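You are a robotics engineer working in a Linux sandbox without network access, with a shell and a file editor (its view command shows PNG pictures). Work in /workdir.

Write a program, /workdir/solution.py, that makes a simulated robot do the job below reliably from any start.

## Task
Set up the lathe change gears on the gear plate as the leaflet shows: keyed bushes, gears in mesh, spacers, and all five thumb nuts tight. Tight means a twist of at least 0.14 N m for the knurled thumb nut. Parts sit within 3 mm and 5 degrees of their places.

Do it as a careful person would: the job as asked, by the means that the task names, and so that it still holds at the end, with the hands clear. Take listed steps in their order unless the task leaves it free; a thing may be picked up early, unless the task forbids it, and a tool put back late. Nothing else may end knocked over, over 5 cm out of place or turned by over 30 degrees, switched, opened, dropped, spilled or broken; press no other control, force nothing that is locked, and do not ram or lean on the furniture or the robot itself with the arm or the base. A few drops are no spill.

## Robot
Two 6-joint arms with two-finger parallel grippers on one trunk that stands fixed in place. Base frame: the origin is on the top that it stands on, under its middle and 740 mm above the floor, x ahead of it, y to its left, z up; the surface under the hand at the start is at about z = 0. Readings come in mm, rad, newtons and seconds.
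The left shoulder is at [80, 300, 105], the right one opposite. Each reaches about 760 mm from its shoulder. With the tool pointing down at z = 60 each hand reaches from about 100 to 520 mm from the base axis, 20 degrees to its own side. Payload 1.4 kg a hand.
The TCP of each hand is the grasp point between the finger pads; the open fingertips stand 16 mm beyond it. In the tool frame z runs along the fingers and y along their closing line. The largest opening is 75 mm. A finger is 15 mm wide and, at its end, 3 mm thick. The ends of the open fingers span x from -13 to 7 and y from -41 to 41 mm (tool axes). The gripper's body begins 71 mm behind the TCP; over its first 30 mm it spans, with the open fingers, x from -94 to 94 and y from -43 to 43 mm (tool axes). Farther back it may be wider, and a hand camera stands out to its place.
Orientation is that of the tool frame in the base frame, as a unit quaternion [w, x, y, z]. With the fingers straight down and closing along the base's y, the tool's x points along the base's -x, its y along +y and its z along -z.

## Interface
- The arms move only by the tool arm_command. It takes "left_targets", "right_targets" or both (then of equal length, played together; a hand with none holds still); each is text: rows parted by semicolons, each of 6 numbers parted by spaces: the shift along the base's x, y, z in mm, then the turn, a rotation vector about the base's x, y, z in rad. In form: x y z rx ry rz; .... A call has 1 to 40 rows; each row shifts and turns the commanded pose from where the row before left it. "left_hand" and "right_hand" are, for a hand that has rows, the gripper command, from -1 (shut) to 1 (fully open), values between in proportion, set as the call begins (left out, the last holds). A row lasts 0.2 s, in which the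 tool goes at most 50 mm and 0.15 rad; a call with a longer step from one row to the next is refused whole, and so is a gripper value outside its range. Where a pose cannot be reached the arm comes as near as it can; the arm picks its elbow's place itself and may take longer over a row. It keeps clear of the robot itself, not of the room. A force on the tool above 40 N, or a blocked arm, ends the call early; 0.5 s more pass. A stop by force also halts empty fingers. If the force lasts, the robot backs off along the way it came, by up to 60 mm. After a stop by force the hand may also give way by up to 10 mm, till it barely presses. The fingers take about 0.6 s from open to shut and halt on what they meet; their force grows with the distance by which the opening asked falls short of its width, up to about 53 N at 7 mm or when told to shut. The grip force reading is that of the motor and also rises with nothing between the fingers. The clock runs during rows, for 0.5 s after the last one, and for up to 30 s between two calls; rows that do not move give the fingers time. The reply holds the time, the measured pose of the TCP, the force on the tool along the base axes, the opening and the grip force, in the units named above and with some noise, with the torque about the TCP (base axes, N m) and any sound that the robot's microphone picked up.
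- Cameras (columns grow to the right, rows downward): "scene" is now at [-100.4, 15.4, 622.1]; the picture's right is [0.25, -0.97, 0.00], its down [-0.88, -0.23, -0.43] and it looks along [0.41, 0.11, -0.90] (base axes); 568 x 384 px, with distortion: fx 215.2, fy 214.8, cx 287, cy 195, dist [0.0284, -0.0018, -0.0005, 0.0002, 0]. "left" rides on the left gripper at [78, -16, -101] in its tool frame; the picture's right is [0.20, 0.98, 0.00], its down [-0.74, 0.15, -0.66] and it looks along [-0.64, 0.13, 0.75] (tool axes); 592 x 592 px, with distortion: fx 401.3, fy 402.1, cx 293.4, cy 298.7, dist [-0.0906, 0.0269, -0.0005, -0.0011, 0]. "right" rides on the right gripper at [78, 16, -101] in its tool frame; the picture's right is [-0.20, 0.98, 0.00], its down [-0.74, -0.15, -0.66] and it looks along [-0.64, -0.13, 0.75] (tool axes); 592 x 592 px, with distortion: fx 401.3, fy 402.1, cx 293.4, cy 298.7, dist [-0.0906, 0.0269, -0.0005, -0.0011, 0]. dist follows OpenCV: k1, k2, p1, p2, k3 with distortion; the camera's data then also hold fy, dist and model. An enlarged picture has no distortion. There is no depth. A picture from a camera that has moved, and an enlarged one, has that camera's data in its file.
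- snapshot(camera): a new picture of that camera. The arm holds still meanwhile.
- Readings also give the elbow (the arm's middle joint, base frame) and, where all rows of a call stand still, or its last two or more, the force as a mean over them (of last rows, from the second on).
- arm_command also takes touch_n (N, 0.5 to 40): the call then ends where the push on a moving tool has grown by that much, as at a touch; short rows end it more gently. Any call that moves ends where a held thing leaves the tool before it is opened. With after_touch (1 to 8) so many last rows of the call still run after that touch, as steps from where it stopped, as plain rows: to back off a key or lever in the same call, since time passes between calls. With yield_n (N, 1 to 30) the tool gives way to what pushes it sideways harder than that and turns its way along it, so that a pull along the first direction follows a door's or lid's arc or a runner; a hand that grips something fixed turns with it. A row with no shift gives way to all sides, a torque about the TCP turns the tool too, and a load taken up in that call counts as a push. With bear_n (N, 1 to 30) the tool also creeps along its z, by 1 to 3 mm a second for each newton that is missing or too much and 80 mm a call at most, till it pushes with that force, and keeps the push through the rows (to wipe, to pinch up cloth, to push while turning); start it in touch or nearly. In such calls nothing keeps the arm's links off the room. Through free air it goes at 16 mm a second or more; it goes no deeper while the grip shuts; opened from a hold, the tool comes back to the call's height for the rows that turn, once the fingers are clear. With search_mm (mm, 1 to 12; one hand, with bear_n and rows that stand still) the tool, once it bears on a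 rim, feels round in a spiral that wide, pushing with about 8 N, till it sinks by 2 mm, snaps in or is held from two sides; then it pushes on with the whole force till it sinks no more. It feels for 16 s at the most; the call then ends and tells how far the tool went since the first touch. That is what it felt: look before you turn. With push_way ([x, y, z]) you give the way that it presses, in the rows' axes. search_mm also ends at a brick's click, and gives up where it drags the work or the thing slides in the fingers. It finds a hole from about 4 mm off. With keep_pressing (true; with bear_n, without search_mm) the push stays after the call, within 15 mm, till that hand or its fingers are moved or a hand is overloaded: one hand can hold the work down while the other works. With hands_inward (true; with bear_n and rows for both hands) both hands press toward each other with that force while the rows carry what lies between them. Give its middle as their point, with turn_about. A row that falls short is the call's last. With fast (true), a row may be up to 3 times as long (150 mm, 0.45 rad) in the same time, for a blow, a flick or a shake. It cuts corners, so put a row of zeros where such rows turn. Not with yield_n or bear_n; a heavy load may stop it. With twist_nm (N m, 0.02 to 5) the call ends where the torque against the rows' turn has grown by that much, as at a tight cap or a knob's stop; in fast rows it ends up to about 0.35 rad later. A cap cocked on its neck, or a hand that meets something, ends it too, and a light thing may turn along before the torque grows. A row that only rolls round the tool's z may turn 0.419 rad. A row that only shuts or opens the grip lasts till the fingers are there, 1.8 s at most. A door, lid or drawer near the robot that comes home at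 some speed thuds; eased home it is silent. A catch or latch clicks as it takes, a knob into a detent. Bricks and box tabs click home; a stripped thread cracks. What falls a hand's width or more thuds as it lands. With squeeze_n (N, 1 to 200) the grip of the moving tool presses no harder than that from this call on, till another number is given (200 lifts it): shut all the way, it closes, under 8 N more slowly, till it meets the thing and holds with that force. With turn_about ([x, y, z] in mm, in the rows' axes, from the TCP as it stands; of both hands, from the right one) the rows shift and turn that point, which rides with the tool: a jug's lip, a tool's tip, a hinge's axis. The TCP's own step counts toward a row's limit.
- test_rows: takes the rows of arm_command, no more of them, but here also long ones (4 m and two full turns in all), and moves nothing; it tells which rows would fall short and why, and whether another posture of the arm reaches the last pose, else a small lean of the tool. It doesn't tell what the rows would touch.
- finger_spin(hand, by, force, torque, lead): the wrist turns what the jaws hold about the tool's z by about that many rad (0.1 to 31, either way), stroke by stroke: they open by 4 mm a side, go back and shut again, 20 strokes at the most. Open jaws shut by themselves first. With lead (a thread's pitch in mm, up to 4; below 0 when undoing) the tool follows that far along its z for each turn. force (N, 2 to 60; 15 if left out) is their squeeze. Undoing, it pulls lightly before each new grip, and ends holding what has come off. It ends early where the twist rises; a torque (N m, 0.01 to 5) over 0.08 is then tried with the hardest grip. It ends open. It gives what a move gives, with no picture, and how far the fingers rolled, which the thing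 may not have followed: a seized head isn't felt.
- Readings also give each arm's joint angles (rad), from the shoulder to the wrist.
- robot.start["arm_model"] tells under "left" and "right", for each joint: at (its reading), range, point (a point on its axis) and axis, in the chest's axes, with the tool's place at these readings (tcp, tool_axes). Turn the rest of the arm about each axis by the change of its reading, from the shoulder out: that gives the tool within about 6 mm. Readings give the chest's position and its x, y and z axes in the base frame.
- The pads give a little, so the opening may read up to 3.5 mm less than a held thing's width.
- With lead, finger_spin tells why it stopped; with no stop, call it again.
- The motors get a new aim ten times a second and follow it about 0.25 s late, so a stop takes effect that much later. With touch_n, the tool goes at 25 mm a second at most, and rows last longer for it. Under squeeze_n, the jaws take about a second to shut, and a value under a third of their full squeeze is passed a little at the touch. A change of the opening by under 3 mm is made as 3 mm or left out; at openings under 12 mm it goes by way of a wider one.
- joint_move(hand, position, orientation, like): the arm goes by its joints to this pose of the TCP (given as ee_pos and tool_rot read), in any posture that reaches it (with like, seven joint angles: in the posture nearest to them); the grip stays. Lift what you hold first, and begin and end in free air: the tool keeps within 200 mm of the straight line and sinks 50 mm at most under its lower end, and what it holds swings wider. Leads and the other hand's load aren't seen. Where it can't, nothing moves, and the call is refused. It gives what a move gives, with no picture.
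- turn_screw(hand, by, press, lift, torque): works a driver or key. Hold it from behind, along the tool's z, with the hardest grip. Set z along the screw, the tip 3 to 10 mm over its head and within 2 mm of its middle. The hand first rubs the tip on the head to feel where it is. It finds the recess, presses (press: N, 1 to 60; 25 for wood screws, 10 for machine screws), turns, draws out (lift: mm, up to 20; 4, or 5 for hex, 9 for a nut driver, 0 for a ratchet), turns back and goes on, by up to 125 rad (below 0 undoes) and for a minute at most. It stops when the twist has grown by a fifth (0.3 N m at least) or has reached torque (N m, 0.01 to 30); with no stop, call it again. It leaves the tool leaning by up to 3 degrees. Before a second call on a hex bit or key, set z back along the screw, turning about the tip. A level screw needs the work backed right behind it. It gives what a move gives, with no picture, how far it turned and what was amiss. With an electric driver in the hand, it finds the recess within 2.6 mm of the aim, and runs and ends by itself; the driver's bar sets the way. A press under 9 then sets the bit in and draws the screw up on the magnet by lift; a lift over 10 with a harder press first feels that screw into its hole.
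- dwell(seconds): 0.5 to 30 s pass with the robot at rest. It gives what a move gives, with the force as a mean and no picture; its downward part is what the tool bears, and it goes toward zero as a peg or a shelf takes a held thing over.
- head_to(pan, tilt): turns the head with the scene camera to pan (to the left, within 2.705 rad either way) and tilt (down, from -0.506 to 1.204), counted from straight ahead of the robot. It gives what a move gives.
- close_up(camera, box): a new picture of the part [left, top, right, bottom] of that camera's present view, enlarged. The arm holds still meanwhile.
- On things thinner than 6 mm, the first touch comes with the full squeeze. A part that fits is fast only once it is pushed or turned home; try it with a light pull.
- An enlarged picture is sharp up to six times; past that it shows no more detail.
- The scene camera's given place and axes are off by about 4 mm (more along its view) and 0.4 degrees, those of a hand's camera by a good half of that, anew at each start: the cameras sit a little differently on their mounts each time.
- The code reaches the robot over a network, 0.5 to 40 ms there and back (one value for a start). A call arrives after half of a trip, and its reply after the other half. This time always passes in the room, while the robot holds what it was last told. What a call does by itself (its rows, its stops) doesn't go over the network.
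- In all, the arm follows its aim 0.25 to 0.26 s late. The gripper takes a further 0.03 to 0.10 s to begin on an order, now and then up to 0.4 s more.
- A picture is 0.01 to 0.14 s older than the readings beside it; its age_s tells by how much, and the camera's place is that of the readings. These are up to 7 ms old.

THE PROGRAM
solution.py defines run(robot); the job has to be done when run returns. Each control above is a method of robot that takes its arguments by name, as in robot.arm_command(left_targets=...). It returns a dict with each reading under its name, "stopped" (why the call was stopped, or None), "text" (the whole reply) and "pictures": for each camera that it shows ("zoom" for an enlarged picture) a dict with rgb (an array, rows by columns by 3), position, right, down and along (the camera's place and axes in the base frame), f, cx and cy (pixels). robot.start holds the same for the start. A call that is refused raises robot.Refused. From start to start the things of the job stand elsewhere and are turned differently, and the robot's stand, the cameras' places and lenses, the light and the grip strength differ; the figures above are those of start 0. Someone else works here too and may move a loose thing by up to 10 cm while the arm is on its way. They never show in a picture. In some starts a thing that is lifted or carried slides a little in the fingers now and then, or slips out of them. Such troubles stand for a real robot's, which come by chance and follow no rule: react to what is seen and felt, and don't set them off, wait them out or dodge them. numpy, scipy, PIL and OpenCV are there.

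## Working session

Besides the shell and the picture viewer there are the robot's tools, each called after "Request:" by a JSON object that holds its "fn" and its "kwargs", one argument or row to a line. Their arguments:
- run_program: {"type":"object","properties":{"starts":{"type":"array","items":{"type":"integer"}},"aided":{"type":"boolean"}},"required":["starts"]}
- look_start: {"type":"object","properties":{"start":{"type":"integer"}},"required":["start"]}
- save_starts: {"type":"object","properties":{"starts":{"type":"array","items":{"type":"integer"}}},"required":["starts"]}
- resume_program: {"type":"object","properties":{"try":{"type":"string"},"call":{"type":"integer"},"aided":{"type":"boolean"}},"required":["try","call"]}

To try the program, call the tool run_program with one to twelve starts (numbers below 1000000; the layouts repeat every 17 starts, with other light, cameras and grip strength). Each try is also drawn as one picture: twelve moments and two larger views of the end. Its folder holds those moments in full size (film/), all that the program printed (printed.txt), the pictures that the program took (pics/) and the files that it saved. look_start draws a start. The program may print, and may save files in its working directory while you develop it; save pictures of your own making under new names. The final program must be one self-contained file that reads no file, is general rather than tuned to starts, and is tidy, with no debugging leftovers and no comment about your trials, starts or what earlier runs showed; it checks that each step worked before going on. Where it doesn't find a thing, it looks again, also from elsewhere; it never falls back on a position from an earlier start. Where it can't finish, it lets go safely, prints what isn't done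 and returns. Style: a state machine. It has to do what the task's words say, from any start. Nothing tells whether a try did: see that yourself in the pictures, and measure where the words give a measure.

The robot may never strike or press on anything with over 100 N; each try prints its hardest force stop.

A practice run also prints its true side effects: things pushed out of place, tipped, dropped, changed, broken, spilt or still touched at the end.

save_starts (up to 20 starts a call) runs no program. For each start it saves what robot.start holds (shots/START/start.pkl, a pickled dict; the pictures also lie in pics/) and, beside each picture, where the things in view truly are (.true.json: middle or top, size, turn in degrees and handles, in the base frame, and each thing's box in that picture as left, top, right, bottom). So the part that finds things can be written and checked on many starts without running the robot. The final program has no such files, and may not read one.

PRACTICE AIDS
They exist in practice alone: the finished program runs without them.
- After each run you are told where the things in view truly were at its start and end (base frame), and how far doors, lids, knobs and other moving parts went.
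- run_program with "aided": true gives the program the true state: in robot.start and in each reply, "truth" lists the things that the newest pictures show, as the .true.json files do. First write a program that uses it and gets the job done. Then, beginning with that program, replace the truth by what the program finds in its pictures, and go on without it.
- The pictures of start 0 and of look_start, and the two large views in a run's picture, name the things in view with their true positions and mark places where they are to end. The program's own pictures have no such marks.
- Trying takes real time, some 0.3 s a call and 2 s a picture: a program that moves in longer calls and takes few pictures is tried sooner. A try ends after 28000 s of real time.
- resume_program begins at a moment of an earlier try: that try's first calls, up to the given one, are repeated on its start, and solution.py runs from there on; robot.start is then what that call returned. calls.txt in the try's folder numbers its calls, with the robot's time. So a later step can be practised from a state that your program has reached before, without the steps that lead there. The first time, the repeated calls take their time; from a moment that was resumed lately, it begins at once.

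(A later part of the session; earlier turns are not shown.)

```bash
cd /workdir; cat src/k_job.py
```

```text
from j_stud import *
# ---------------------------------------------------------------- the job

DETOUR = 2.5              # the effort of setting a part down and taking it again
TIGHT_PLAY = 6.0          # by how much the fingers open wider than a part where there is little room
PINCH_PLAY, PINCH_ROOM = 4.0, -1.5
PATIENCE = 8              # setbacks that one step may have


@dataclass
class Plan:
    """A way to get hold of a loose part."""
    effort: float
    hand: Hand
    part: Part
    grasp: np.ndarray         # the tool's pose in the part's frame
    span: float               # its width between the fingers
    opening: float
    stages: int = 1           # how often it has to be set down before it can go on its stud
    way: np.ndarray = None    # how far the part is slid over the table, instead of being lifted
    room: float = 1.0         # the least room round the hand; below nought it may brush what stands by

    @property
    def tool(self):
        return self.part.pose @ self.grasp


def best_of(plans):
    return min((plan for plan in plans if np.isfinite(plan.effort)), key=lambda plan: plan.effort, default=None)


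class Job:
    """A state machine: each state is a method that gives the next state, or None at the end."""

    def __init__(self, robot):
        self.robot, self.bench = robot, Bench()
        self.head = Head(robot, self.bench)
        self.hands = self.bench.arms = [Hand(robot, side, self.bench) for side in ("left", "right")]
        self.steps = list(STEPS)
        self.hand = self.plan = self.lost_at = None
        self.fittings = {}
        self.setbacks = self.looks = self.takes = 0
        self.key_known = False
        self.state = self.find_fixtures

    def run(self):
        while self.state:
            checkpoint(self)  #D
            try:
                self.state = self.state()
            except Exception as setback:
                if not isinstance(setback, Setback): import traceback; note(traceback.format_exc())  #D
                print(f"Setback: {setback}")
                note('SETBACK', setback)  #D
                self.setbacks += 1
                self.state = self.recover if self.setbacks < PATIENCE else self.give_up
        print("Not done: " + ", ".join(map(str, self.steps)) if self.steps else "The gear train is set up.")

    # ---- helpers

    @property
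    def step(self):
        return self.steps[0]

    @property
    def wanted(self):
        return Counter(step.kind for step in self.steps)

    @property
    def missing(self):
        return self.wanted - Counter(part.kind for part in self.bench.loose)

    def use(self, hand):
        """Makes this the working hand; the other one gets out of its way."""
        for other in self.hands:
            if other is not hand:
                other.park()
        self.hand = hand
        if not hand.calibrated:
            hand.calibrate()

    def views_of_stud(self):
        """Brings the hand that is nearest to the plate to one view of the step's stud after the other."""
        stack = self.bench.stacks[self.step.stud]
        place = self.bench.plate @ (stack[0].pose if stack else self.step.place(0))
        self.use(min(self.hands, key=lambda hand: norm(hand.linkage.base - self.bench.plate[:2, 3])))
        tools = self.hand.viewpoints(raised(place, 20)[:3, 3], 52, 10)
        drawbacks = np.cos(hand_heading(tools) - yaw_of(place)) + 0.2 / self.hand.leeway(tools)
        drawbacks += 4 * abs(tools[:, 2, 2] + np.cos(0.25))
        for tool in tools[np.argsort(drawbacks)][::12]:
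            self.hand.travel(raised(tool, 15 * bool(self.takes)))
            self.hand.grip(FULL_OPENING)
            self.hand.see_plate()
            yield

    def look_behind(self):
        """Looks with the hands where the arms and the mast hide the table from the head."""
        for hand in sorted(self.hands, key=lambda hand: norm(hand.linkage.base - self.bench.plate[:2, 3])):
            base = np.r_[hand.linkage.base, 0]
            away = unit(base - MAST[-1, :3] * (0.7, 1, 0))
            for spot in (base + 150 * away, base + 330 * away, base * (0, 0.2, 0) - (100, 0, 0)):
                if self.missing:
                    self.use(hand)
                    if hand.hover_over(spot):
                        gather_parts(self.bench, hand.look(spot, 160), hand.camera, spot, self.wanted)

    def comb(self, near):
        """Looks closely with the hands, from a point outward, for the step's part that has fallen."""
        kind, heights = self.step.kind, np.arange(10, 75, 5)
        spots = grid(*[np.arange(-400, 401, 40)] * 2) @ turn_z(self.setbacks)[:2, :2]
        spots = spots[np.argsort(norm(spots, axis=1))[:100 + 50 * min(self.setbacks, 4)]] + near[:2]
        free = np.array([self.bench.room(at_height(at_height(spots, z), 6)[:, None]) > 0 for z in heights])
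        spots = np.c_[spots, heights[free.argmax(0)]][free.any(0)]
        while len(spots):
            hands = sorted(self.hands, key=lambda hand: norm(hand.linkage.base - spots[0, :2]) - 150 * (hand is self.hand))
            hand = next((hand for hand in hands if len(hand.viewpoints(spots[0], 170, 25))), None)
            if hand:
                self.use(hand)
                hand.hover_over(spots[0])
            spots = hand.comb(kind, spots) if hand else spots[1:]

    def takings(self, part, skip=None, play=FINGER_PLAY):
        """Each hand's best plan to grip a part."""
        if not part.stands:
            yield from self.liftings(part, play)
            return
        grasps, span = grasps_of(part.kind), part.kind.width
        if self.bench.over_stud(part):
            grasps = grasps[tilt_of(grasps) < 0.1]
        onward = {hand: self.fittings[hand].effort(grasps) for hand in self.hands}
        detour = min(efforts.min() for efforts in onward.values()) + DETOUR
        for hand in self.hands:
            efforts = hand.effort(part.pose @ grasps, span + play, skip or part) + hand.misgivings(part.pose @ grasps)
            efforts += np.minimum(onward[hand], detour) + 0.2 * (hand is not self.hand)
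            if part.kind is BUSH:
                efforts += 0.4 * np.cos(hand_heading(grasps)) + 3 * (abs(np.sin(hand_heading(grasps))) > 0.55)
            best = efforts.argmin()
            yield Plan(efforts[best], hand, part, grasps[best], span, span + play, int(onward[hand][best] >= detour))

    def liftings(self, part, play):
        """Plans to grip a fallen part so that it can be set down as nearly upright as may be."""
        for (grasps, span), hand in itertools.product(fallen_grasps(part), self.hands):
            tools, marks = part.pose @ grasps, landings(grasps)[1]
            efforts = self.lifting_effort(hand, part, tools, span + play) + 6 * marks + 5 * abs(tools[:, 2, 1])
            best = efforts.argmin()
            yield Plan(efforts[best], hand, part, grasps[best], span, span + play, 1 + int(marks[best] / 2))

    def pinchings(self, part):
        """Plans to get a part out of a tight spot."""
        for (grasps, span), hand in itertools.product(pinches_of(part), self.hands):
            efforts = self.lifting_effort(hand, part, part.pose @ grasps, span + PINCH_PLAY, PINCH_ROOM)
            efforts += 3 * abs(np.sin(2 * np.arccos(np.clip(grasps[:, 2, 1], -1, 1))))
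            efforts += 0.15 * norm(grasps[:, :3] @ np.r_[PAD, 1] - part.kind.middle, axis=1)
            yield Plan(efforts.min(), hand, part, grasps[efforts.argmin()], span, span + PINCH_PLAY, 3, room=PINCH_ROOM)

    def lifting_effort(self, hand, part, tools, opening, room=1.0):
        efforts = hand.effort(tools, opening, part, room) + hand.misgivings(tools)
        efforts += 4 * self.bench.hidden(part, (tools @ hand.mount)[:, :3, 3])
        return efforts + 30 * tilt_of(tools) * self.bench.over_stud(part)

    def drags(self, part):
        """Plans to slide a part to where it can be gripped. The steeper the finger, the better it hooks."""
        kind, presses = part.kind, presses_of(part.kind)
        rim = at_height(at_height(ring(kind.radius - 2, 12), 3), 2)
        for way in at_height(np.vstack([ring(length, 12) for length in (40, 100)]), 0):
            places = np.array([shifted(part.pose, share * way) for share in np.linspace(0, 1, 7)])
            rooms = self.bench.room(carried(places, rim), part)
            clear = rooms.min() >= min(rooms[0] - 1, 4) and self.bench.on_table(places[-1:, :3, 3], 0)[0]
            if clear and (taking := best_of(self.takings(Part(kind, places[-1]), part))):
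                for hand in self.hands:
                    efforts = np.max([hand.effort(place @ presses, PRESS_OPENING, part) for place in places[::2]], 0)
                    efforts += taking.effort + hand.misgivings(part.pose @ presses) + 25 * (1 + presses[:, 2, 2])
                    yield Plan(efforts.min(), hand, part, presses[efforts.argmin()], 0, PRESS_OPENING, way=way)

    def free_place(self):
        """A pose on the table for the held part, from which it can be taken in a better way."""
        hand, kind, grasp = self.hand, self.hand.held.kind, inverse(self.hand.hold)
        (tilt,), (mark,) = landings(grasp[None])
        attitude = pose(hand_poses(0 * UP, 0, tilt) @ hand.hold)
        lowest = np.vstack([kind.outline(attitude), apply(attitude @ grasp, FINGER_BACK[:3])])[:, 2].min()
        spots = at_height(grid(np.arange(0, 520, 20), np.arange(-520, 520, 20)), 0)
        room = self.bench.room(at_height(spots + 5 * UP, kind.radius)[:, None])
        reaches = {other: abs(norm(spots[:, :2] - other.linkage.base, axis=1) - 300) / 100 for other in self.hands}
        builder = min(self.hands, key=lambda other: self.fittings[other].effort(grasps_of(kind)).min())
        drawbacks = reaches[hand] ** 2 + reaches[builder] ** 2 + 60 / np.clip(room, 1, 60)
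        drawbacks[(room < 14) | ~self.bench.on_table(spots, kind.radius)] = np.inf
        for spot in spots[np.argsort(drawbacks)][:min(np.isfinite(drawbacks).sum(), 120):3]:
            places = np.array([upright(*spot[:2], -lowest, yaw) @ attitude for yaw in ALL_ROUND[::2]])
            efforts = hand.effort(places @ grasp, hand.span + FINGER_PLAY)
            choices = []
            for k in np.argsort(efforts)[:np.isfinite(efforts).sum()]:
                plan = best_of(self.takings(Part(kind, kind.resting(places[k]))))
                if plan and plan.stages <= mark / 2:
                    choices.append((efforts[k] + plan.effort, k))
            if choices:
                return places[min(choices)[1]]
        raise Setback(f"there is no free place for the {kind.name}")

    # ---- states

    def find_fixtures(self):
        for pan in (0.0, 0.6, -0.6, 1.2, -1.2):
            if self.head.find_fixtures():
                return self.clear_view
            self.head.turn(pan, 1.0)
        print("The gear plate or the leaflet is not to be seen.")
        return None

    def clear_view(self):
        for hand in self.hands:
            hand.park()
        self.head.calibrate()
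        return self.survey

    def survey(self):
        """Seeks the parts that are still needed and whose places aren't known."""
        near, known = self.bench.plate[:3, 3] if self.lost_at is None else self.lost_at, list(self.bench.loose)
        for aside in (None, 1.7, -1.7, 0.0):
            if self.missing:
                for hand in self.hands:
                    hand.park(ahead=aside is not None)
                self.head.search(self.wanted, near, aside)
            if aside is None:
                if self.missing[self.step.kind] and self.lost_at is not None:
                    self.comb(near)
                self.look_behind()
        for part in self.bench.loose:
            part.upset |= self.lost_at is not None and part not in known
        if self.missing[self.step.kind] == self.wanted[self.step.kind]:
            raise Setback(f"no {self.step.kind.name} is to be seen")
        return self.begin_step

    def begin_step(self):
        self.fittings = {hand: Fitting(hand, self.step) for hand in self.hands}
        self.looks, self.key_known = 0, self.step.kind in (BUSH, NUT)
        return self.choose

    def read_key(self):
        """Looks which way the key of the step's bush points."""
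        bush = self.bench.stacks[self.step.stud][0]
        for _ in self.views_of_stud():
            seen = self.hand.see_placed(bush, with_key=True)
            if seen is not None:
                note(' key', wrap(yaw_of(seen) - yaw_of(bush.pose)) / DEG, wrap(yaw_of(seen) - yaw_of(self.bench.stacks[self.step.stud][-1].pose)) / DEG)  #D
                bush.pose, self.key_known = upright(*bush.pose[:3, 3], yaw_of(seen)), True
                return self.choose
        raise Setback(f"the key on stud {self.step.stud + 1} doesn't show")

    def choose(self):
        """Picks the part, the hand and the grasp."""
        parts = [part for part in self.bench.loose if part.kind is self.step.kind]
        if not parts:
            return self.survey
        astray = [part for part in parts if not part.stands or part.pose[2, 3] > 4]
        gripping = [self.takings, partial(self.takings, play=TIGHT_PLAY)]
        options = [plans(part) for part in astray for plans in (*gripping, self.pinchings)]
        options += [itertools.chain(*(plans(part) for part in parts if part not in astray))
                    for plans in (*gripping, self.drags, self.pinchings)]
        self.plan = next(filter(None, map(best_of, options)), None)
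        if not self.plan:
            self.bench.loose = [part for part in self.bench.loose if part not in parts]
            self.lost_at = (astray or parts)[0].middle
            raise Setback(f"no {self.step.kind.name} is within reach")
        if not self.key_known and self.plan.part not in astray:
            return self.read_key
        p = self.plan; note(' choice', p.hand.side, '%.1f' % p.effort, p.stages, p.way, p.part.middle, p.hand.linkage.angles(p.tool), 'tilt %.2f lean %d' % (tilt_of(p.tool), lean_of(p.part.pose) / DEG), p.span, p.opening)  #D
        self.use(self.plan.hand)
        return self.approach

    def approach(self):
        """Goes above the part and looks how it really lies."""
        hand, plan, part = self.hand, self.plan, self.plan.part
        hand.tried.append(plan.tool)
        hand.travel(drawn_back(plan.tool, HOVER))
        hand.grip(plan.opening)
        place = hand.see_loose(part)
        if place is None:
            return self.forget
        before = part.pose
        self.bench.lay(part, place)
        change = offset(part.pose, before)
        self.looks += 1
        if self.looks > 12:
            raise Setback(f"there is no good way to take the {part.kind.name}")
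        if norm(change[:2]) > 6 or norm(change[3:]) > 6 * DEG:
            hand.tried.pop()
            return self.choose
        if np.isinf(hand.effort(plan.tool[None], plan.opening, part, plan.room - 2)[0]) or not hand.can_reach(plan.tool):
            return self.choose
        return self.take if plan.way is None else self.drag

    def drag(self):
        self.hand.drag(self.plan.part, self.plan.grasp, self.plan.way)
        return self.choose

    def forget(self):
        self.bench.loose.remove(self.plan.part)
        self.lost_at = self.plan.part.middle
        raise Setback(f"the {self.step.kind.name} is not where it was")

    def take(self):
        self.takes += 1
        if self.takes > 2 * PATIENCE:
            return self.give_up
        if not self.hand.take(self.plan.part, self.plan.grasp, self.plan.span, pinch=self.plan.room < 0):
            return self.forget
        self.hand.tried.pop()
        if self.plan.stages or not self.key_known:
            return self.set_aside
        self.hand.see_held()
        fits = np.isfinite(self.fittings[self.hand].effort(inverse(self.hand.hold)[None])[0])
        return self.put_on if fits else self.set_aside

    def set_aside(self):
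        place = self.free_place()
        note(' aside', place[:3, 3], round(lean_of(place) / DEG), tilt_of(place @ inverse(self.hand.hold)))  #D
        self.hand.put_down(place)
        return self.choose

    def put_on(self):
        fitting = self.fittings[self.hand]
        fitting.put_on()
        if self.step.kind is NUT:
            return self.screw_down
        if self.step.seat == UPPER and self.steps[1].mate == self.step.stud:
            fitting.turn_for(self.steps[1])
        return self.release

    def screw_down(self):
        self.fittings[self.hand].screw_down()
        return self.release

    def release(self):
        self.hand.let_go()
        self.hand.grip(FULL_OPENING)
        self.hand.see_plate()
        return self.check

    def check(self):
        """Looks whether the step's part is on its stud, and whether it is home."""
        hand, step, fitting = self.hand, self.step, self.fittings[self.hand]
        sights = (hand.see_placed(Part(step.kind, step.place(fitting.yaw, height)), 6, lean)
                  for lean in (0.01, 0.15) for height in np.arange(step.seat, STUD_TOP, 8))
        seen = next((sight for sight in sights if sight is not None and norm(sight[:2, 3] - STUDS[step.stud]) < 2.5), None)
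        if seen is None:
            return self.survey
        note('PLACED', step, deg(offset(seen, step.place(fitting.yaw))))  #D
        above = seen[2, 3] - step.seat
        if step.kind is NUT and lean_of(seen) < 5 * DEG and (above > 2.5 or not fitting.tight):
            fitting.take_up_again(seen[2, 3])
            return self.screw_down
        if abs(above) > 2.5:
            self.bench.lay(Part(step.kind, hand.plate @ seen), hand.plate @ seen)
            raise Setback(f"the {step} is not home")
        stack = self.bench.stacks[step.stud]
        stack.append(Part(step.kind, step.place(yaw_of(seen))))
        if step.kind.keyed:
            stack[0].pose = step.place(yaw_of(seen), PLATE_TOP)
        self.steps.pop(0)
        self.setbacks = self.takes = 0
        return self.begin_step if self.steps else self.retire

    def recover(self):
        """Frees the working hand, and finds out what has become of the step's part."""
        if self.hand is None:
            return self.clear_view
        if self.hand.held:
            self.lost_at, self.hand.held.upset = self.hand.tool[:3, 3], True
        self.hand.back_off()
        if self.hand.held:
            self.hand.put_down(self.free_place())
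        if self.missing[self.step.kind] and self.takes:
            next(self.views_of_stud())
            return self.check
        return self.survey

    def give_up(self):
        """Lets go of what is held as gently as can still be done."""
        hand = self.hand or self.hands[0]
        with suppress(Exception):
            hand.back_off()
        with suppress(Exception):
            if hand.held:
                hand.put_down(self.free_place())
        with suppress(Exception):
            if hand.held:
                hand.play(hand.line(raised(hand.tool, -hand.tool[2, 3]), 4), touch_n=10)
                hand.let_go()
        return self.retire

    def retire(self):
        for hand in self.hands:
            with suppress(Exception):
                hand.park()
        return None


def run(robot):
    Job(robot).run()
```

```bash
cd /workdir; cat src/i_hand.py
```

```text
from h_head import *
# ---------------------------------------------------------------- what a hand can do

NEAR_MERIT = 1.0
CLEAR_KEY = 0.7
HOVER = 45.0
FINGER_PLAY = 14.0
PRESS_OPENING = 56.0
TILTS = np.array([0, 0.15, -0.15, 0.3, -0.3, 0.45, -0.45, 0.6, -0.6, 0.72, -0.75, 0.82])
PAD = np.array([-1.0, 0.0, FINGERTIP - 5.5])
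ALL_ROUND = np.arange(0, 360, 7.5) * DEG


def drawn_back(tools, height):
    """The poses from which a hand comes down to these."""
    return poses(tools[..., :3, :3], tools[..., :3, 3] + height * (UP - tools[..., :3, 2] * (0.7, 0.7, 0)))


def grasps_of(kind):
    """The tool's poses, in a part's own frame, in which the fingers hold it well."""
    headings = ALL_ROUND
    if kind in GEARS.values():
        gaps = (np.arange(kind.teeth) + 0.5) * 2 * np.pi / kind.teeth
        headings = np.r_[gaps + np.pi / 2, gaps - np.pi / 2][:kind.teeth * (1 + kind.teeth % 2)]
    headings, tilts = grid(headings, TILTS).T
    lowest = (FINGER_BACK[:3, 0] * np.sin(tilts[:, None]) + FINGER_BACK[:3, 2] * np.cos(tilts[:, None])).max(1)
    heights = kind.tips + lowest - PAD[0] * np.sin(tilts) - PAD[2] * np.cos(tilts)
    return hand_poses(heights[:, None] * UP, headings, tilts, PAD)


def fallen_grasps(part):
    """The ways to grip a part that doesn't stand, by its rim or its faces: (tool's poses in its frame, width)."""
    kind, tilts = part.kind, np.arange(-np.pi, np.pi, 0.07)
    height, width = kind.tips + 6, kind.width
    if kind is BUSH:
        height, width = (18, kind.width) if lean_of(part.pose) < 2.4 else (2, 2 * kind.radius)
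    by_rim = hand_poses(height * UP, *grid(ALL_ROUND[::2] + heading_of(part.pose[2]), tilts).T, PAD)
    by_faces = pose(turn((np.pi / 2, 0, 0)), kind.middle) @ hand_poses(0 * UP, *grid([0, np.pi], tilts).T, PAD)
    floor = kind.outline(part.pose)[:, 2].min()
    for grasps, span in ((by_rim, width), (by_faces, kind.height)):
        tools = part.pose @ grasps
        fingers = np.vstack([finger_points(FINGER_BALLS[:12], side, span + 2) for side in (-1, 1)])
        good = (tilt_of(tools) < 0.83) & (abs(tools[:, 2, 1]) < 0.4)
        good &= (carried(tools, fingers) @ (0, 0, 1, -1)).min(1) > floor + 1
        if kind is BUSH:
            x, y, z, radii = np.moveaxis(carried(grasps, fingers), -1, 0)
            good &= (outside(np.hypot(x, y) - kind.radius, z - FLANGE, -z) > radii - 0.5).all(1)
        if good.any():
            yield grasps[good], span


def pinches_of(part):
    """The ways to grip a part in a tight spot, however it lies: (tool's poses in its frame, width)."""
    kind = part.kind
    rings = [(kind.width / 2, z) for z in np.linspace(0, kind.height, 10)] + [(kind.radius, 0), (kind.radius, FLANGE)]
    skin = np.vstack([at_height(ring(radius, 36), z) for radius, z in rings])
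    headings, tilts, sides, depths = grid(np.arange(36) * 10 * DEG + heading_of(part.pose[:2, 2]),
                                          [0, 0.3, -0.3, 0.6, -0.6, 0.8], [-1, 2.5, -5, 6.5, -10], [10, 13, 17]).T
    tools = hand_poses(part.middle, headings, tilts, np.c_[sides, 0 * sides, depths])
    tools = tools[(carried(tools, FINGER_BALLS[:12]) @ (0, 0, 1, -1)).min(1) > apply(part.pose, skin)[:, 2].min() + 1]
    grasps = inverse(part.pose) @ tools
    x, y, z = np.moveaxis(carried(np.float32(inverse(grasps)), np.float32(at_height(skin, 0)))[..., :3], -1, 0)
    inset = np.min([FINGER_BACK[0, 0] - x, FINGERTIP - z, 0.75 * (x - FINGER_BACK[1, 0]) + 0.66 * (FINGERTIP - z)], 0)
    spans = 2 * np.where(inset > -1, abs(y), 0).max(1)
    firm = np.minimum(*(np.where(inset > 2, side * y, 0).max(1) for side in (-1, 1))) > np.maximum(spans / 2 - 1, 4)
    spans = 2 * np.ceil(spans / 2 - 0.2)
    for span in np.unique(spans[firm]):
        yield grasps[firm & (spans == span)], float(span)


def landings(grasps):
    """For each way of holding a part: the tool's best tilt to set it down, and a mark for the outcome.

    With a mark under 1 the part comes to stand, about 2 it lies on its side, about 4 on its head, and above that anyhow.
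    """
    tilts = np.arange(-0.65, 0.76, 0.05)
    leans = np.arccos(np.clip(grasps[:, 2, :3] @ hand_poses(0 * UP, 0, tilts)[:, 2, :3].T, -1, 1))
    marks = np.min([np.where(abs(leans - rest) < slack, mark + abs(leans - rest), np.inf)
                    for mark, rest, slack in ((0, 0, 0.55), (2, 1.6, 0.25), (4, np.pi, 0.3))], 0)
    marks = np.minimum(marks, 5 + abs(tilts))
    return tilts[marks.argmin(1)], marks.min(1)


def presses_of(kind):
    """The tool's poses, in a part's own frame, in which one fingertip of the open hand lies on its bore."""
    headings, sides, leans = grid(ALL_ROUND, [-1, 1], np.r_[0.3, 0.5, np.arange(0.7, 1.26, 0.05)]).T
    rotations = Rotation.from_euler("ZYX", np.c_[headings, np.pi + 0 * leans, sides * leans]).as_matrix()
    tips = np.c_[-1.5 + 0 * sides, sides * (PRESS_OPENING / 2 + 1.5), FINGERTIP - 2 + 0 * sides]
    return poses(rotations, kind.height * UP - np.einsum("nij,nj->ni", rotations, tips))


class Hand(Arm):
    """An arm that sees and handles the parts."""

    def __init__(self, robot, side, bench):
        super().__init__(robot, side, bench)
        self.plate = None         # where this hand last saw the plate
        self.span = 0.0           # the width of what it last closed on
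        self.tried = []           # its poses in attempts to grip that came to nothing
        self.calibrated = False

    # ---- choosing poses

    def effort(self, tools, opening, skip=None, least=1.0):
        """How awkward it is to work at each pose; infinite out of reach, or with less than the least room."""
        above = drawn_back(tools, HOVER)
        leeway = np.minimum(self.leeway(tools), self.leeway(above))
        efforts, able = np.full(len(tools), np.inf), leeway > 0.05
        if able.any():
            spare = np.minimum(self.room(tools[able], opening, skip), self.room(above[able], opening, skip)) - least
            far = norm(tools[able, :2, 3] - self.linkage.base, axis=1) / 450
            sums = 0.3 / (leeway[able] + 0.1) + 6 / (abs(spare) + 2.5) + 2 * tilt_of(tools[able]) + far ** 2
            efforts[able] = np.where(spare > 0, sums, np.inf)
        return efforts

    def misgivings(self, tools):
        """How much speaks against each pose because one like it has failed."""
        weights = (8, 8, 8, 0.003)
        return sum(4 * np.exp(-((tools - tool) ** 2 @ weights).sum(-1)) for tool in self.tried)

    def viewpoints(self, point, distance, room):
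        """Poses with this much room from which a point shows, `distance` beyond the TCP or else nearer."""
        for share, tilts in ((1, [0, 0.25, 0.5]), (0.8, [-0.25, 0, 0.25, 0.5]), (0.6, np.arange(-3, 6) / 8)):
            tools = hand_poses(point, *grid(ALL_ROUND, tilts).T, (15, 0, 0) + share * distance * np.array([-0.5, 0, 1]))
            tools = tools[self.leeway(tools) > 0.15 * share]
            tools = tools[self.room(tools, FULL_OPENING) > room] if len(tools) else tools
            if len(tools) > 2:
                break
        return tools

    def park(self, ahead=False):
        """Swings the arm out to its own side and back, or else to where it stood at first."""
        goal = self.postures([np.sign(self.linkage.base[1]) * 2.2], [280], [130], [0], [0])[0]
        goal = raised(self.home, 15) if ahead else goal
        if norm(offset(goal, self.tool)[:3]) > 40:
            self.travel(goal)

    # ---- seeing

    def in_hand(self):
        return [(self.held.kind.shape, self.tool @ self.hold)] if self.held else []

    def stacks_near(self, part):
        return self.bench.blockers(self.bench.plate) if self.bench.from_plate(part.middle * (1, 1, 0)) < 0 else []

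    def see_plate(self, reach=9, close=()):
        plate = self.bench.plate
        blockers = [(shape, inverse(plate) @ place) for shape, place in self.bench.blockers(plate) + self.in_hand()]
        views = [self.look(), *close]
        fit = refit_plate(views, inverse(self.camera) @ plate, reach, blockers)
        note('  plate %.2f' % fit.share, fit.count, deg(step_of(inverse(plate) @ self.camera @ fit.pose)))  #D
        if fit.share < 0.5 or fit.count < 80:
            raise Setback(f"the {self.side} hand doesn't see the plate")
        self.learn(fit, plate)
        self.plate = self.camera @ fit.pose

    def look_at(self, kind, place, reach):
        return self.look(apply(place, kind.middle), max(kind.radius, 0.8 * kind.height) + reach + 4)

    def see_part(self, kind, guess, reach, lean=0.02, blockers=(), trust=0.0, view=None, with_key=False):
        """The pose of a part that is thought to be at `guess`, or None if it doesn't show there."""
        view = view or self.look_at(kind, guess, reach)
        blockers = [(shape, inverse(guess) @ place) for shape, place in blockers]
        fit = locate(view, kind, inverse(self.camera) @ guess, reach, lean, blockers, trust)
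        note('  see', kind.name, 'sh %.2f lk %.2f key %.2f' % (fit.share, fit.likeness, fit.key), fit.count, deg(offset(self.camera @ fit.pose, guess)))  #D
        return self.camera @ fit.pose if fit.merit > NEAR_MERIT and (fit.key > CLEAR_KEY or not with_key) else None

    def see_fallen(self, kind, point):
        """The pose of a part that lies in any way near a point, or None if there is none."""
        best = None
        for reach in (24, 6, 3):
            fit = locate_fallen(self.look(point, kind.radius + reach + 12), self.camera, kind, point, reach)
            note('  fallen?', kind.name, point, '%.2f+%.2f' % (fit.share, fit.likeness), fit.count, apply(self.camera @ fit.pose, kind.middle), round(lean_of(self.camera @ fit.pose) / DEG))  #D
            if fit.merit < kind.sure_merit - 0.45 or fit.count < 2.5 * kind.width:
                break
            best = fit if best is None or fit.merit > best.merit else best
            point = apply(self.camera @ best.pose, kind.middle)
            if reach < 24 and abs(best.merit - kind.sure_merit) > 0.15:
                break
        return self.camera @ best.pose if best and best.merit > kind.sure_merit and point[2] > -6 else None

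    def see_loose(self, part):
        """The pose of a loose part, or None if it isn't there. The first look at it adds to the calibration."""
        place = self.see_fallen(part.kind, part.middle) if part.upset else None
        if place is None:
            place = self.see_part(part.kind, part.pose, 20, blockers=self.stacks_near(part), trust=0.3)
        if place is None:
            return None if part.upset else self.see_fallen(part.kind, part.middle)
        seen = Fit(inverse(self.camera) @ place, 1e6 * np.eye(6), 1, 0)
        if np.isfinite(part.merit) and not part.upset:
            self.learn(seen, upright(*part.pose[:3, 3], yaw_of(place)), (3, 3, 1, DEG, DEG, 1))
        part.merit, part.upset = np.inf, False
        return self.camera @ seen.pose

    def see_held(self):
        """Measures anew how the held part lies in the fingers. Gives the picture."""
        kind, guess = self.held.kind, self.tool @ self.hold
        view = self.look_at(kind, guess, 5)
        for reach, lean in ((3, 0.05), (9, 0.2)):
            place = self.see_part(kind, guess, reach, lean, [(PLATE, self.bench.plate)], 1.5, view)
            if place is not None:
                self.hold = inverse(self.tool) @ place
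                return view
        raise Setback(f"the {kind.name} doesn't show in the fingers")

    def see_placed(self, part, reach=3, lean=0.01, with_key=False):
        """The pose, in the plate's frame, of a part that was put on a stud, or None if it isn't there."""
        blockers = self.bench.blockers(self.plate, part) + self.in_hand() + [(PLATE, self.plate)]
        place = self.see_part(part.kind, self.plate @ part.pose, reach, lean, blockers, 0.6, with_key=with_key)
        return None if place is None else inverse(self.plate) @ place

    def hover_over(self, spot):
        """Goes to where the camera has a spot of the table in view. Tells whether there is such a place."""
        tools = self.viewpoints(spot, 170, 25)
        if len(tools):
            self.travel(tools[np.argmax(self.leeway(tools) - 3 * tools[:, 2, 2])])
            self.grip(FULL_OPENING)
        return len(tools) > 0

    def comb(self, kind, spots):
        """Looks closely for a fallen part at those spots that are in view. Gives the others, or none if it is found."""
        wide, back = self.look(), inverse(self.camera)
        patches = wide.project(apply(back, spots)[:, None] + at_height(grid(*[np.arange(-24, 25)] * 2), 0))
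        in_view = wide.shows(patches).all(1) & (norm(spots - spots[0], axis=1) < 130)
        in_view[0] = True
        for part in self.bench.loose + self.bench.placed():
            if part.kind is kind:
                wide.cover(kind.outline(back @ part.pose), 12)
        edges = wide.sample(patches[in_view], np.max(wide.edge_maps(1), 0)) > 0.6
        note(' comb', spots[0], edges.sum((1, 2)))  #D
        for spot in spots[in_view][edges.sum((1, 2)) > 25]:
            place = self.see_fallen(kind, spot)
            if place is not None and not self.bench.knows(kind, apply(place, kind.middle)):
                self.bench.lay(Part(kind, place, upset=True), place)
                return spots[:0]
        return spots[~in_view]

    def calibrate(self):
        """Learns how the camera sits and how the readings are off, by looking at the plate from three sides."""
        for roll in (0, 1.5, -1.5):
            tools = self.viewpoints(raised(self.bench.plate, PLATE_TOP)[:3, 3], 125, 40)
            if not len(tools):
                raise Setback(f"the {self.side} hand can't get a look at the plate")
            self.travel(tools[np.argmin(abs(self.linkage.angles(tools)[:, 5] - roll) + 3 * tools[:, 2, 2])])
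            self.settle(self.tool, within=10)
            if not self.calibrated:
                self.calibrated = self.find_mount()
            self.see_plate(50 if roll == 0 else 30)
        self.calibrated = True
        note('errors', self.errors[:9] / DEG, self.errors[9:])  #D

    # ---- handling

    @property
    def holding(self):
        return self.opening > 6

    def close_on(self, kind, span, slack=5.0):
        """Shuts the fingers on a part, which may turn out narrower than `span` by up to `slack`."""
        self.grip(0)
        self.span = self.opening + 1.5
        note('gripped', self.opening, self.read('grasp_force'))  #D
        if not (self.holding and -slack < self.opening - span < 3):
            raise Setback(f"the fingers missed the {kind.name}")

    def take(self, part, grasp, span, pinch):
        """Grips a part from right above it and lifts it. `grasp` is the tool's pose in the part's frame."""
        kind = part.kind
        depth = part.post[3] - apply(part.pose @ grasp, FINGER_BACK[:3])[:, 2].min()
        self.settle(drawn_back(part.pose @ grasp, depth + 7), within=1.5)
        place = self.see_part(kind, part.pose, 5, blockers=self.stacks_near(part), trust=1.5)
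        if place is None:
            return False
        self.bench.lay(part, place)
        self.glide(drawn_back(part.pose @ grasp, depth + 3), 3)
        self.glide(part.pose @ grasp, 3)
        if norm(offset(self.tool, part.pose @ grasp)[:3]) > 1.3:
            self.settle(part.pose @ grasp, within=0.8)
        if norm(offset(self.tool, part.pose @ grasp)[:3]) > 4:
            raise Setback(f"the fingers don't get down round the {kind.name}")
        note('at grasp', deg(offset(self.tool, part.pose @ grasp)))  #D
        part.upset = True
        self.close_on(kind, span, span if pinch else 5)
        self.bench.loose.remove(part)
        self.held, self.hold, part.upset = part, inverse(grasp), pinch
        self.move(drawn_back(part.pose @ grasp, HOVER), 8)
        if not self.holding:
            raise Setback(f"the {kind.name} slipped out")
        return True

    def drag(self, part, press, way):
        """Slides a part over the table under one fingertip. `press` is the tool's pose in the part's frame."""
        start = part.pose @ press
        end = shifted(start, way)
        self.settle(raised(start, 12), within=1.5)
        self.glide(raised(start, -7), 2)
        note('pressed', deg(offset(self.tool, start)), self.read('wrist_force')); self.look()  #D
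        self.move(raised(start, -12), 3)
        self.move(raised(end, -12), 3)
        note('dragged', deg(offset(self.tool, end)), self.read('wrist_force')); self.look()  #D
        self.glide(raised(end, HOVER), 4)
        part.pose = shifted(part.pose, way)

    def let_go(self):
        """Opens the fingers round the part, which rests on something, and draws them back."""
        self.glide(self.tool)
        self.grip(self.span + 9)
        self.held = None
        self.glide(drawn_back(self.tool, 24), 4)
        self.move(drawn_back(self.tool, HOVER - 20))

    def back_off(self):
        """Lifts the hand clear of the work, with its part only if that comes along freely."""
        start = self.tool
        if self.held and self.holding:
            stop = self.play(self.line(raised(start, 14), 2))
            if stop or self.tool[2, 3] < start[2, 3] + 6 or not self.holding:
                self.let_go()
        else:
            self.held = None
            self.grip(self.opening + 10 * (self.read("grasp_force") > 10))
        self.glide(drawn_back(self.tool, np.clip(STUD_TOP + 45 - self.tool[2, 3], 0, 60)), 3)

    def put_down(self, place):
        """Sets the held part on the table. If it leans but little, it tips upright as the fingers open."""
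        part = self.held
        self.travel(drawn_back(place @ inverse(self.hold), HOVER))
        self.settle(raised(place, 10) @ inverse(self.hold), within=2)
        for depth in (6, 10, 14):
            self.glide(raised(place, -depth) @ inverse(self.hold), 2)
            note('down', depth, (self.tool @ self.hold)[2, 3] - place[2, 3])  #D
            if (self.tool @ self.hold)[2, 3] > place[2, 3] + 2.5 - depth:
                break
        part.pose, part.upset = part.kind.resting(place), part.upset or lean_of(place) > 0.15
        self.bench.loose.append(part)
        self.let_go()
```

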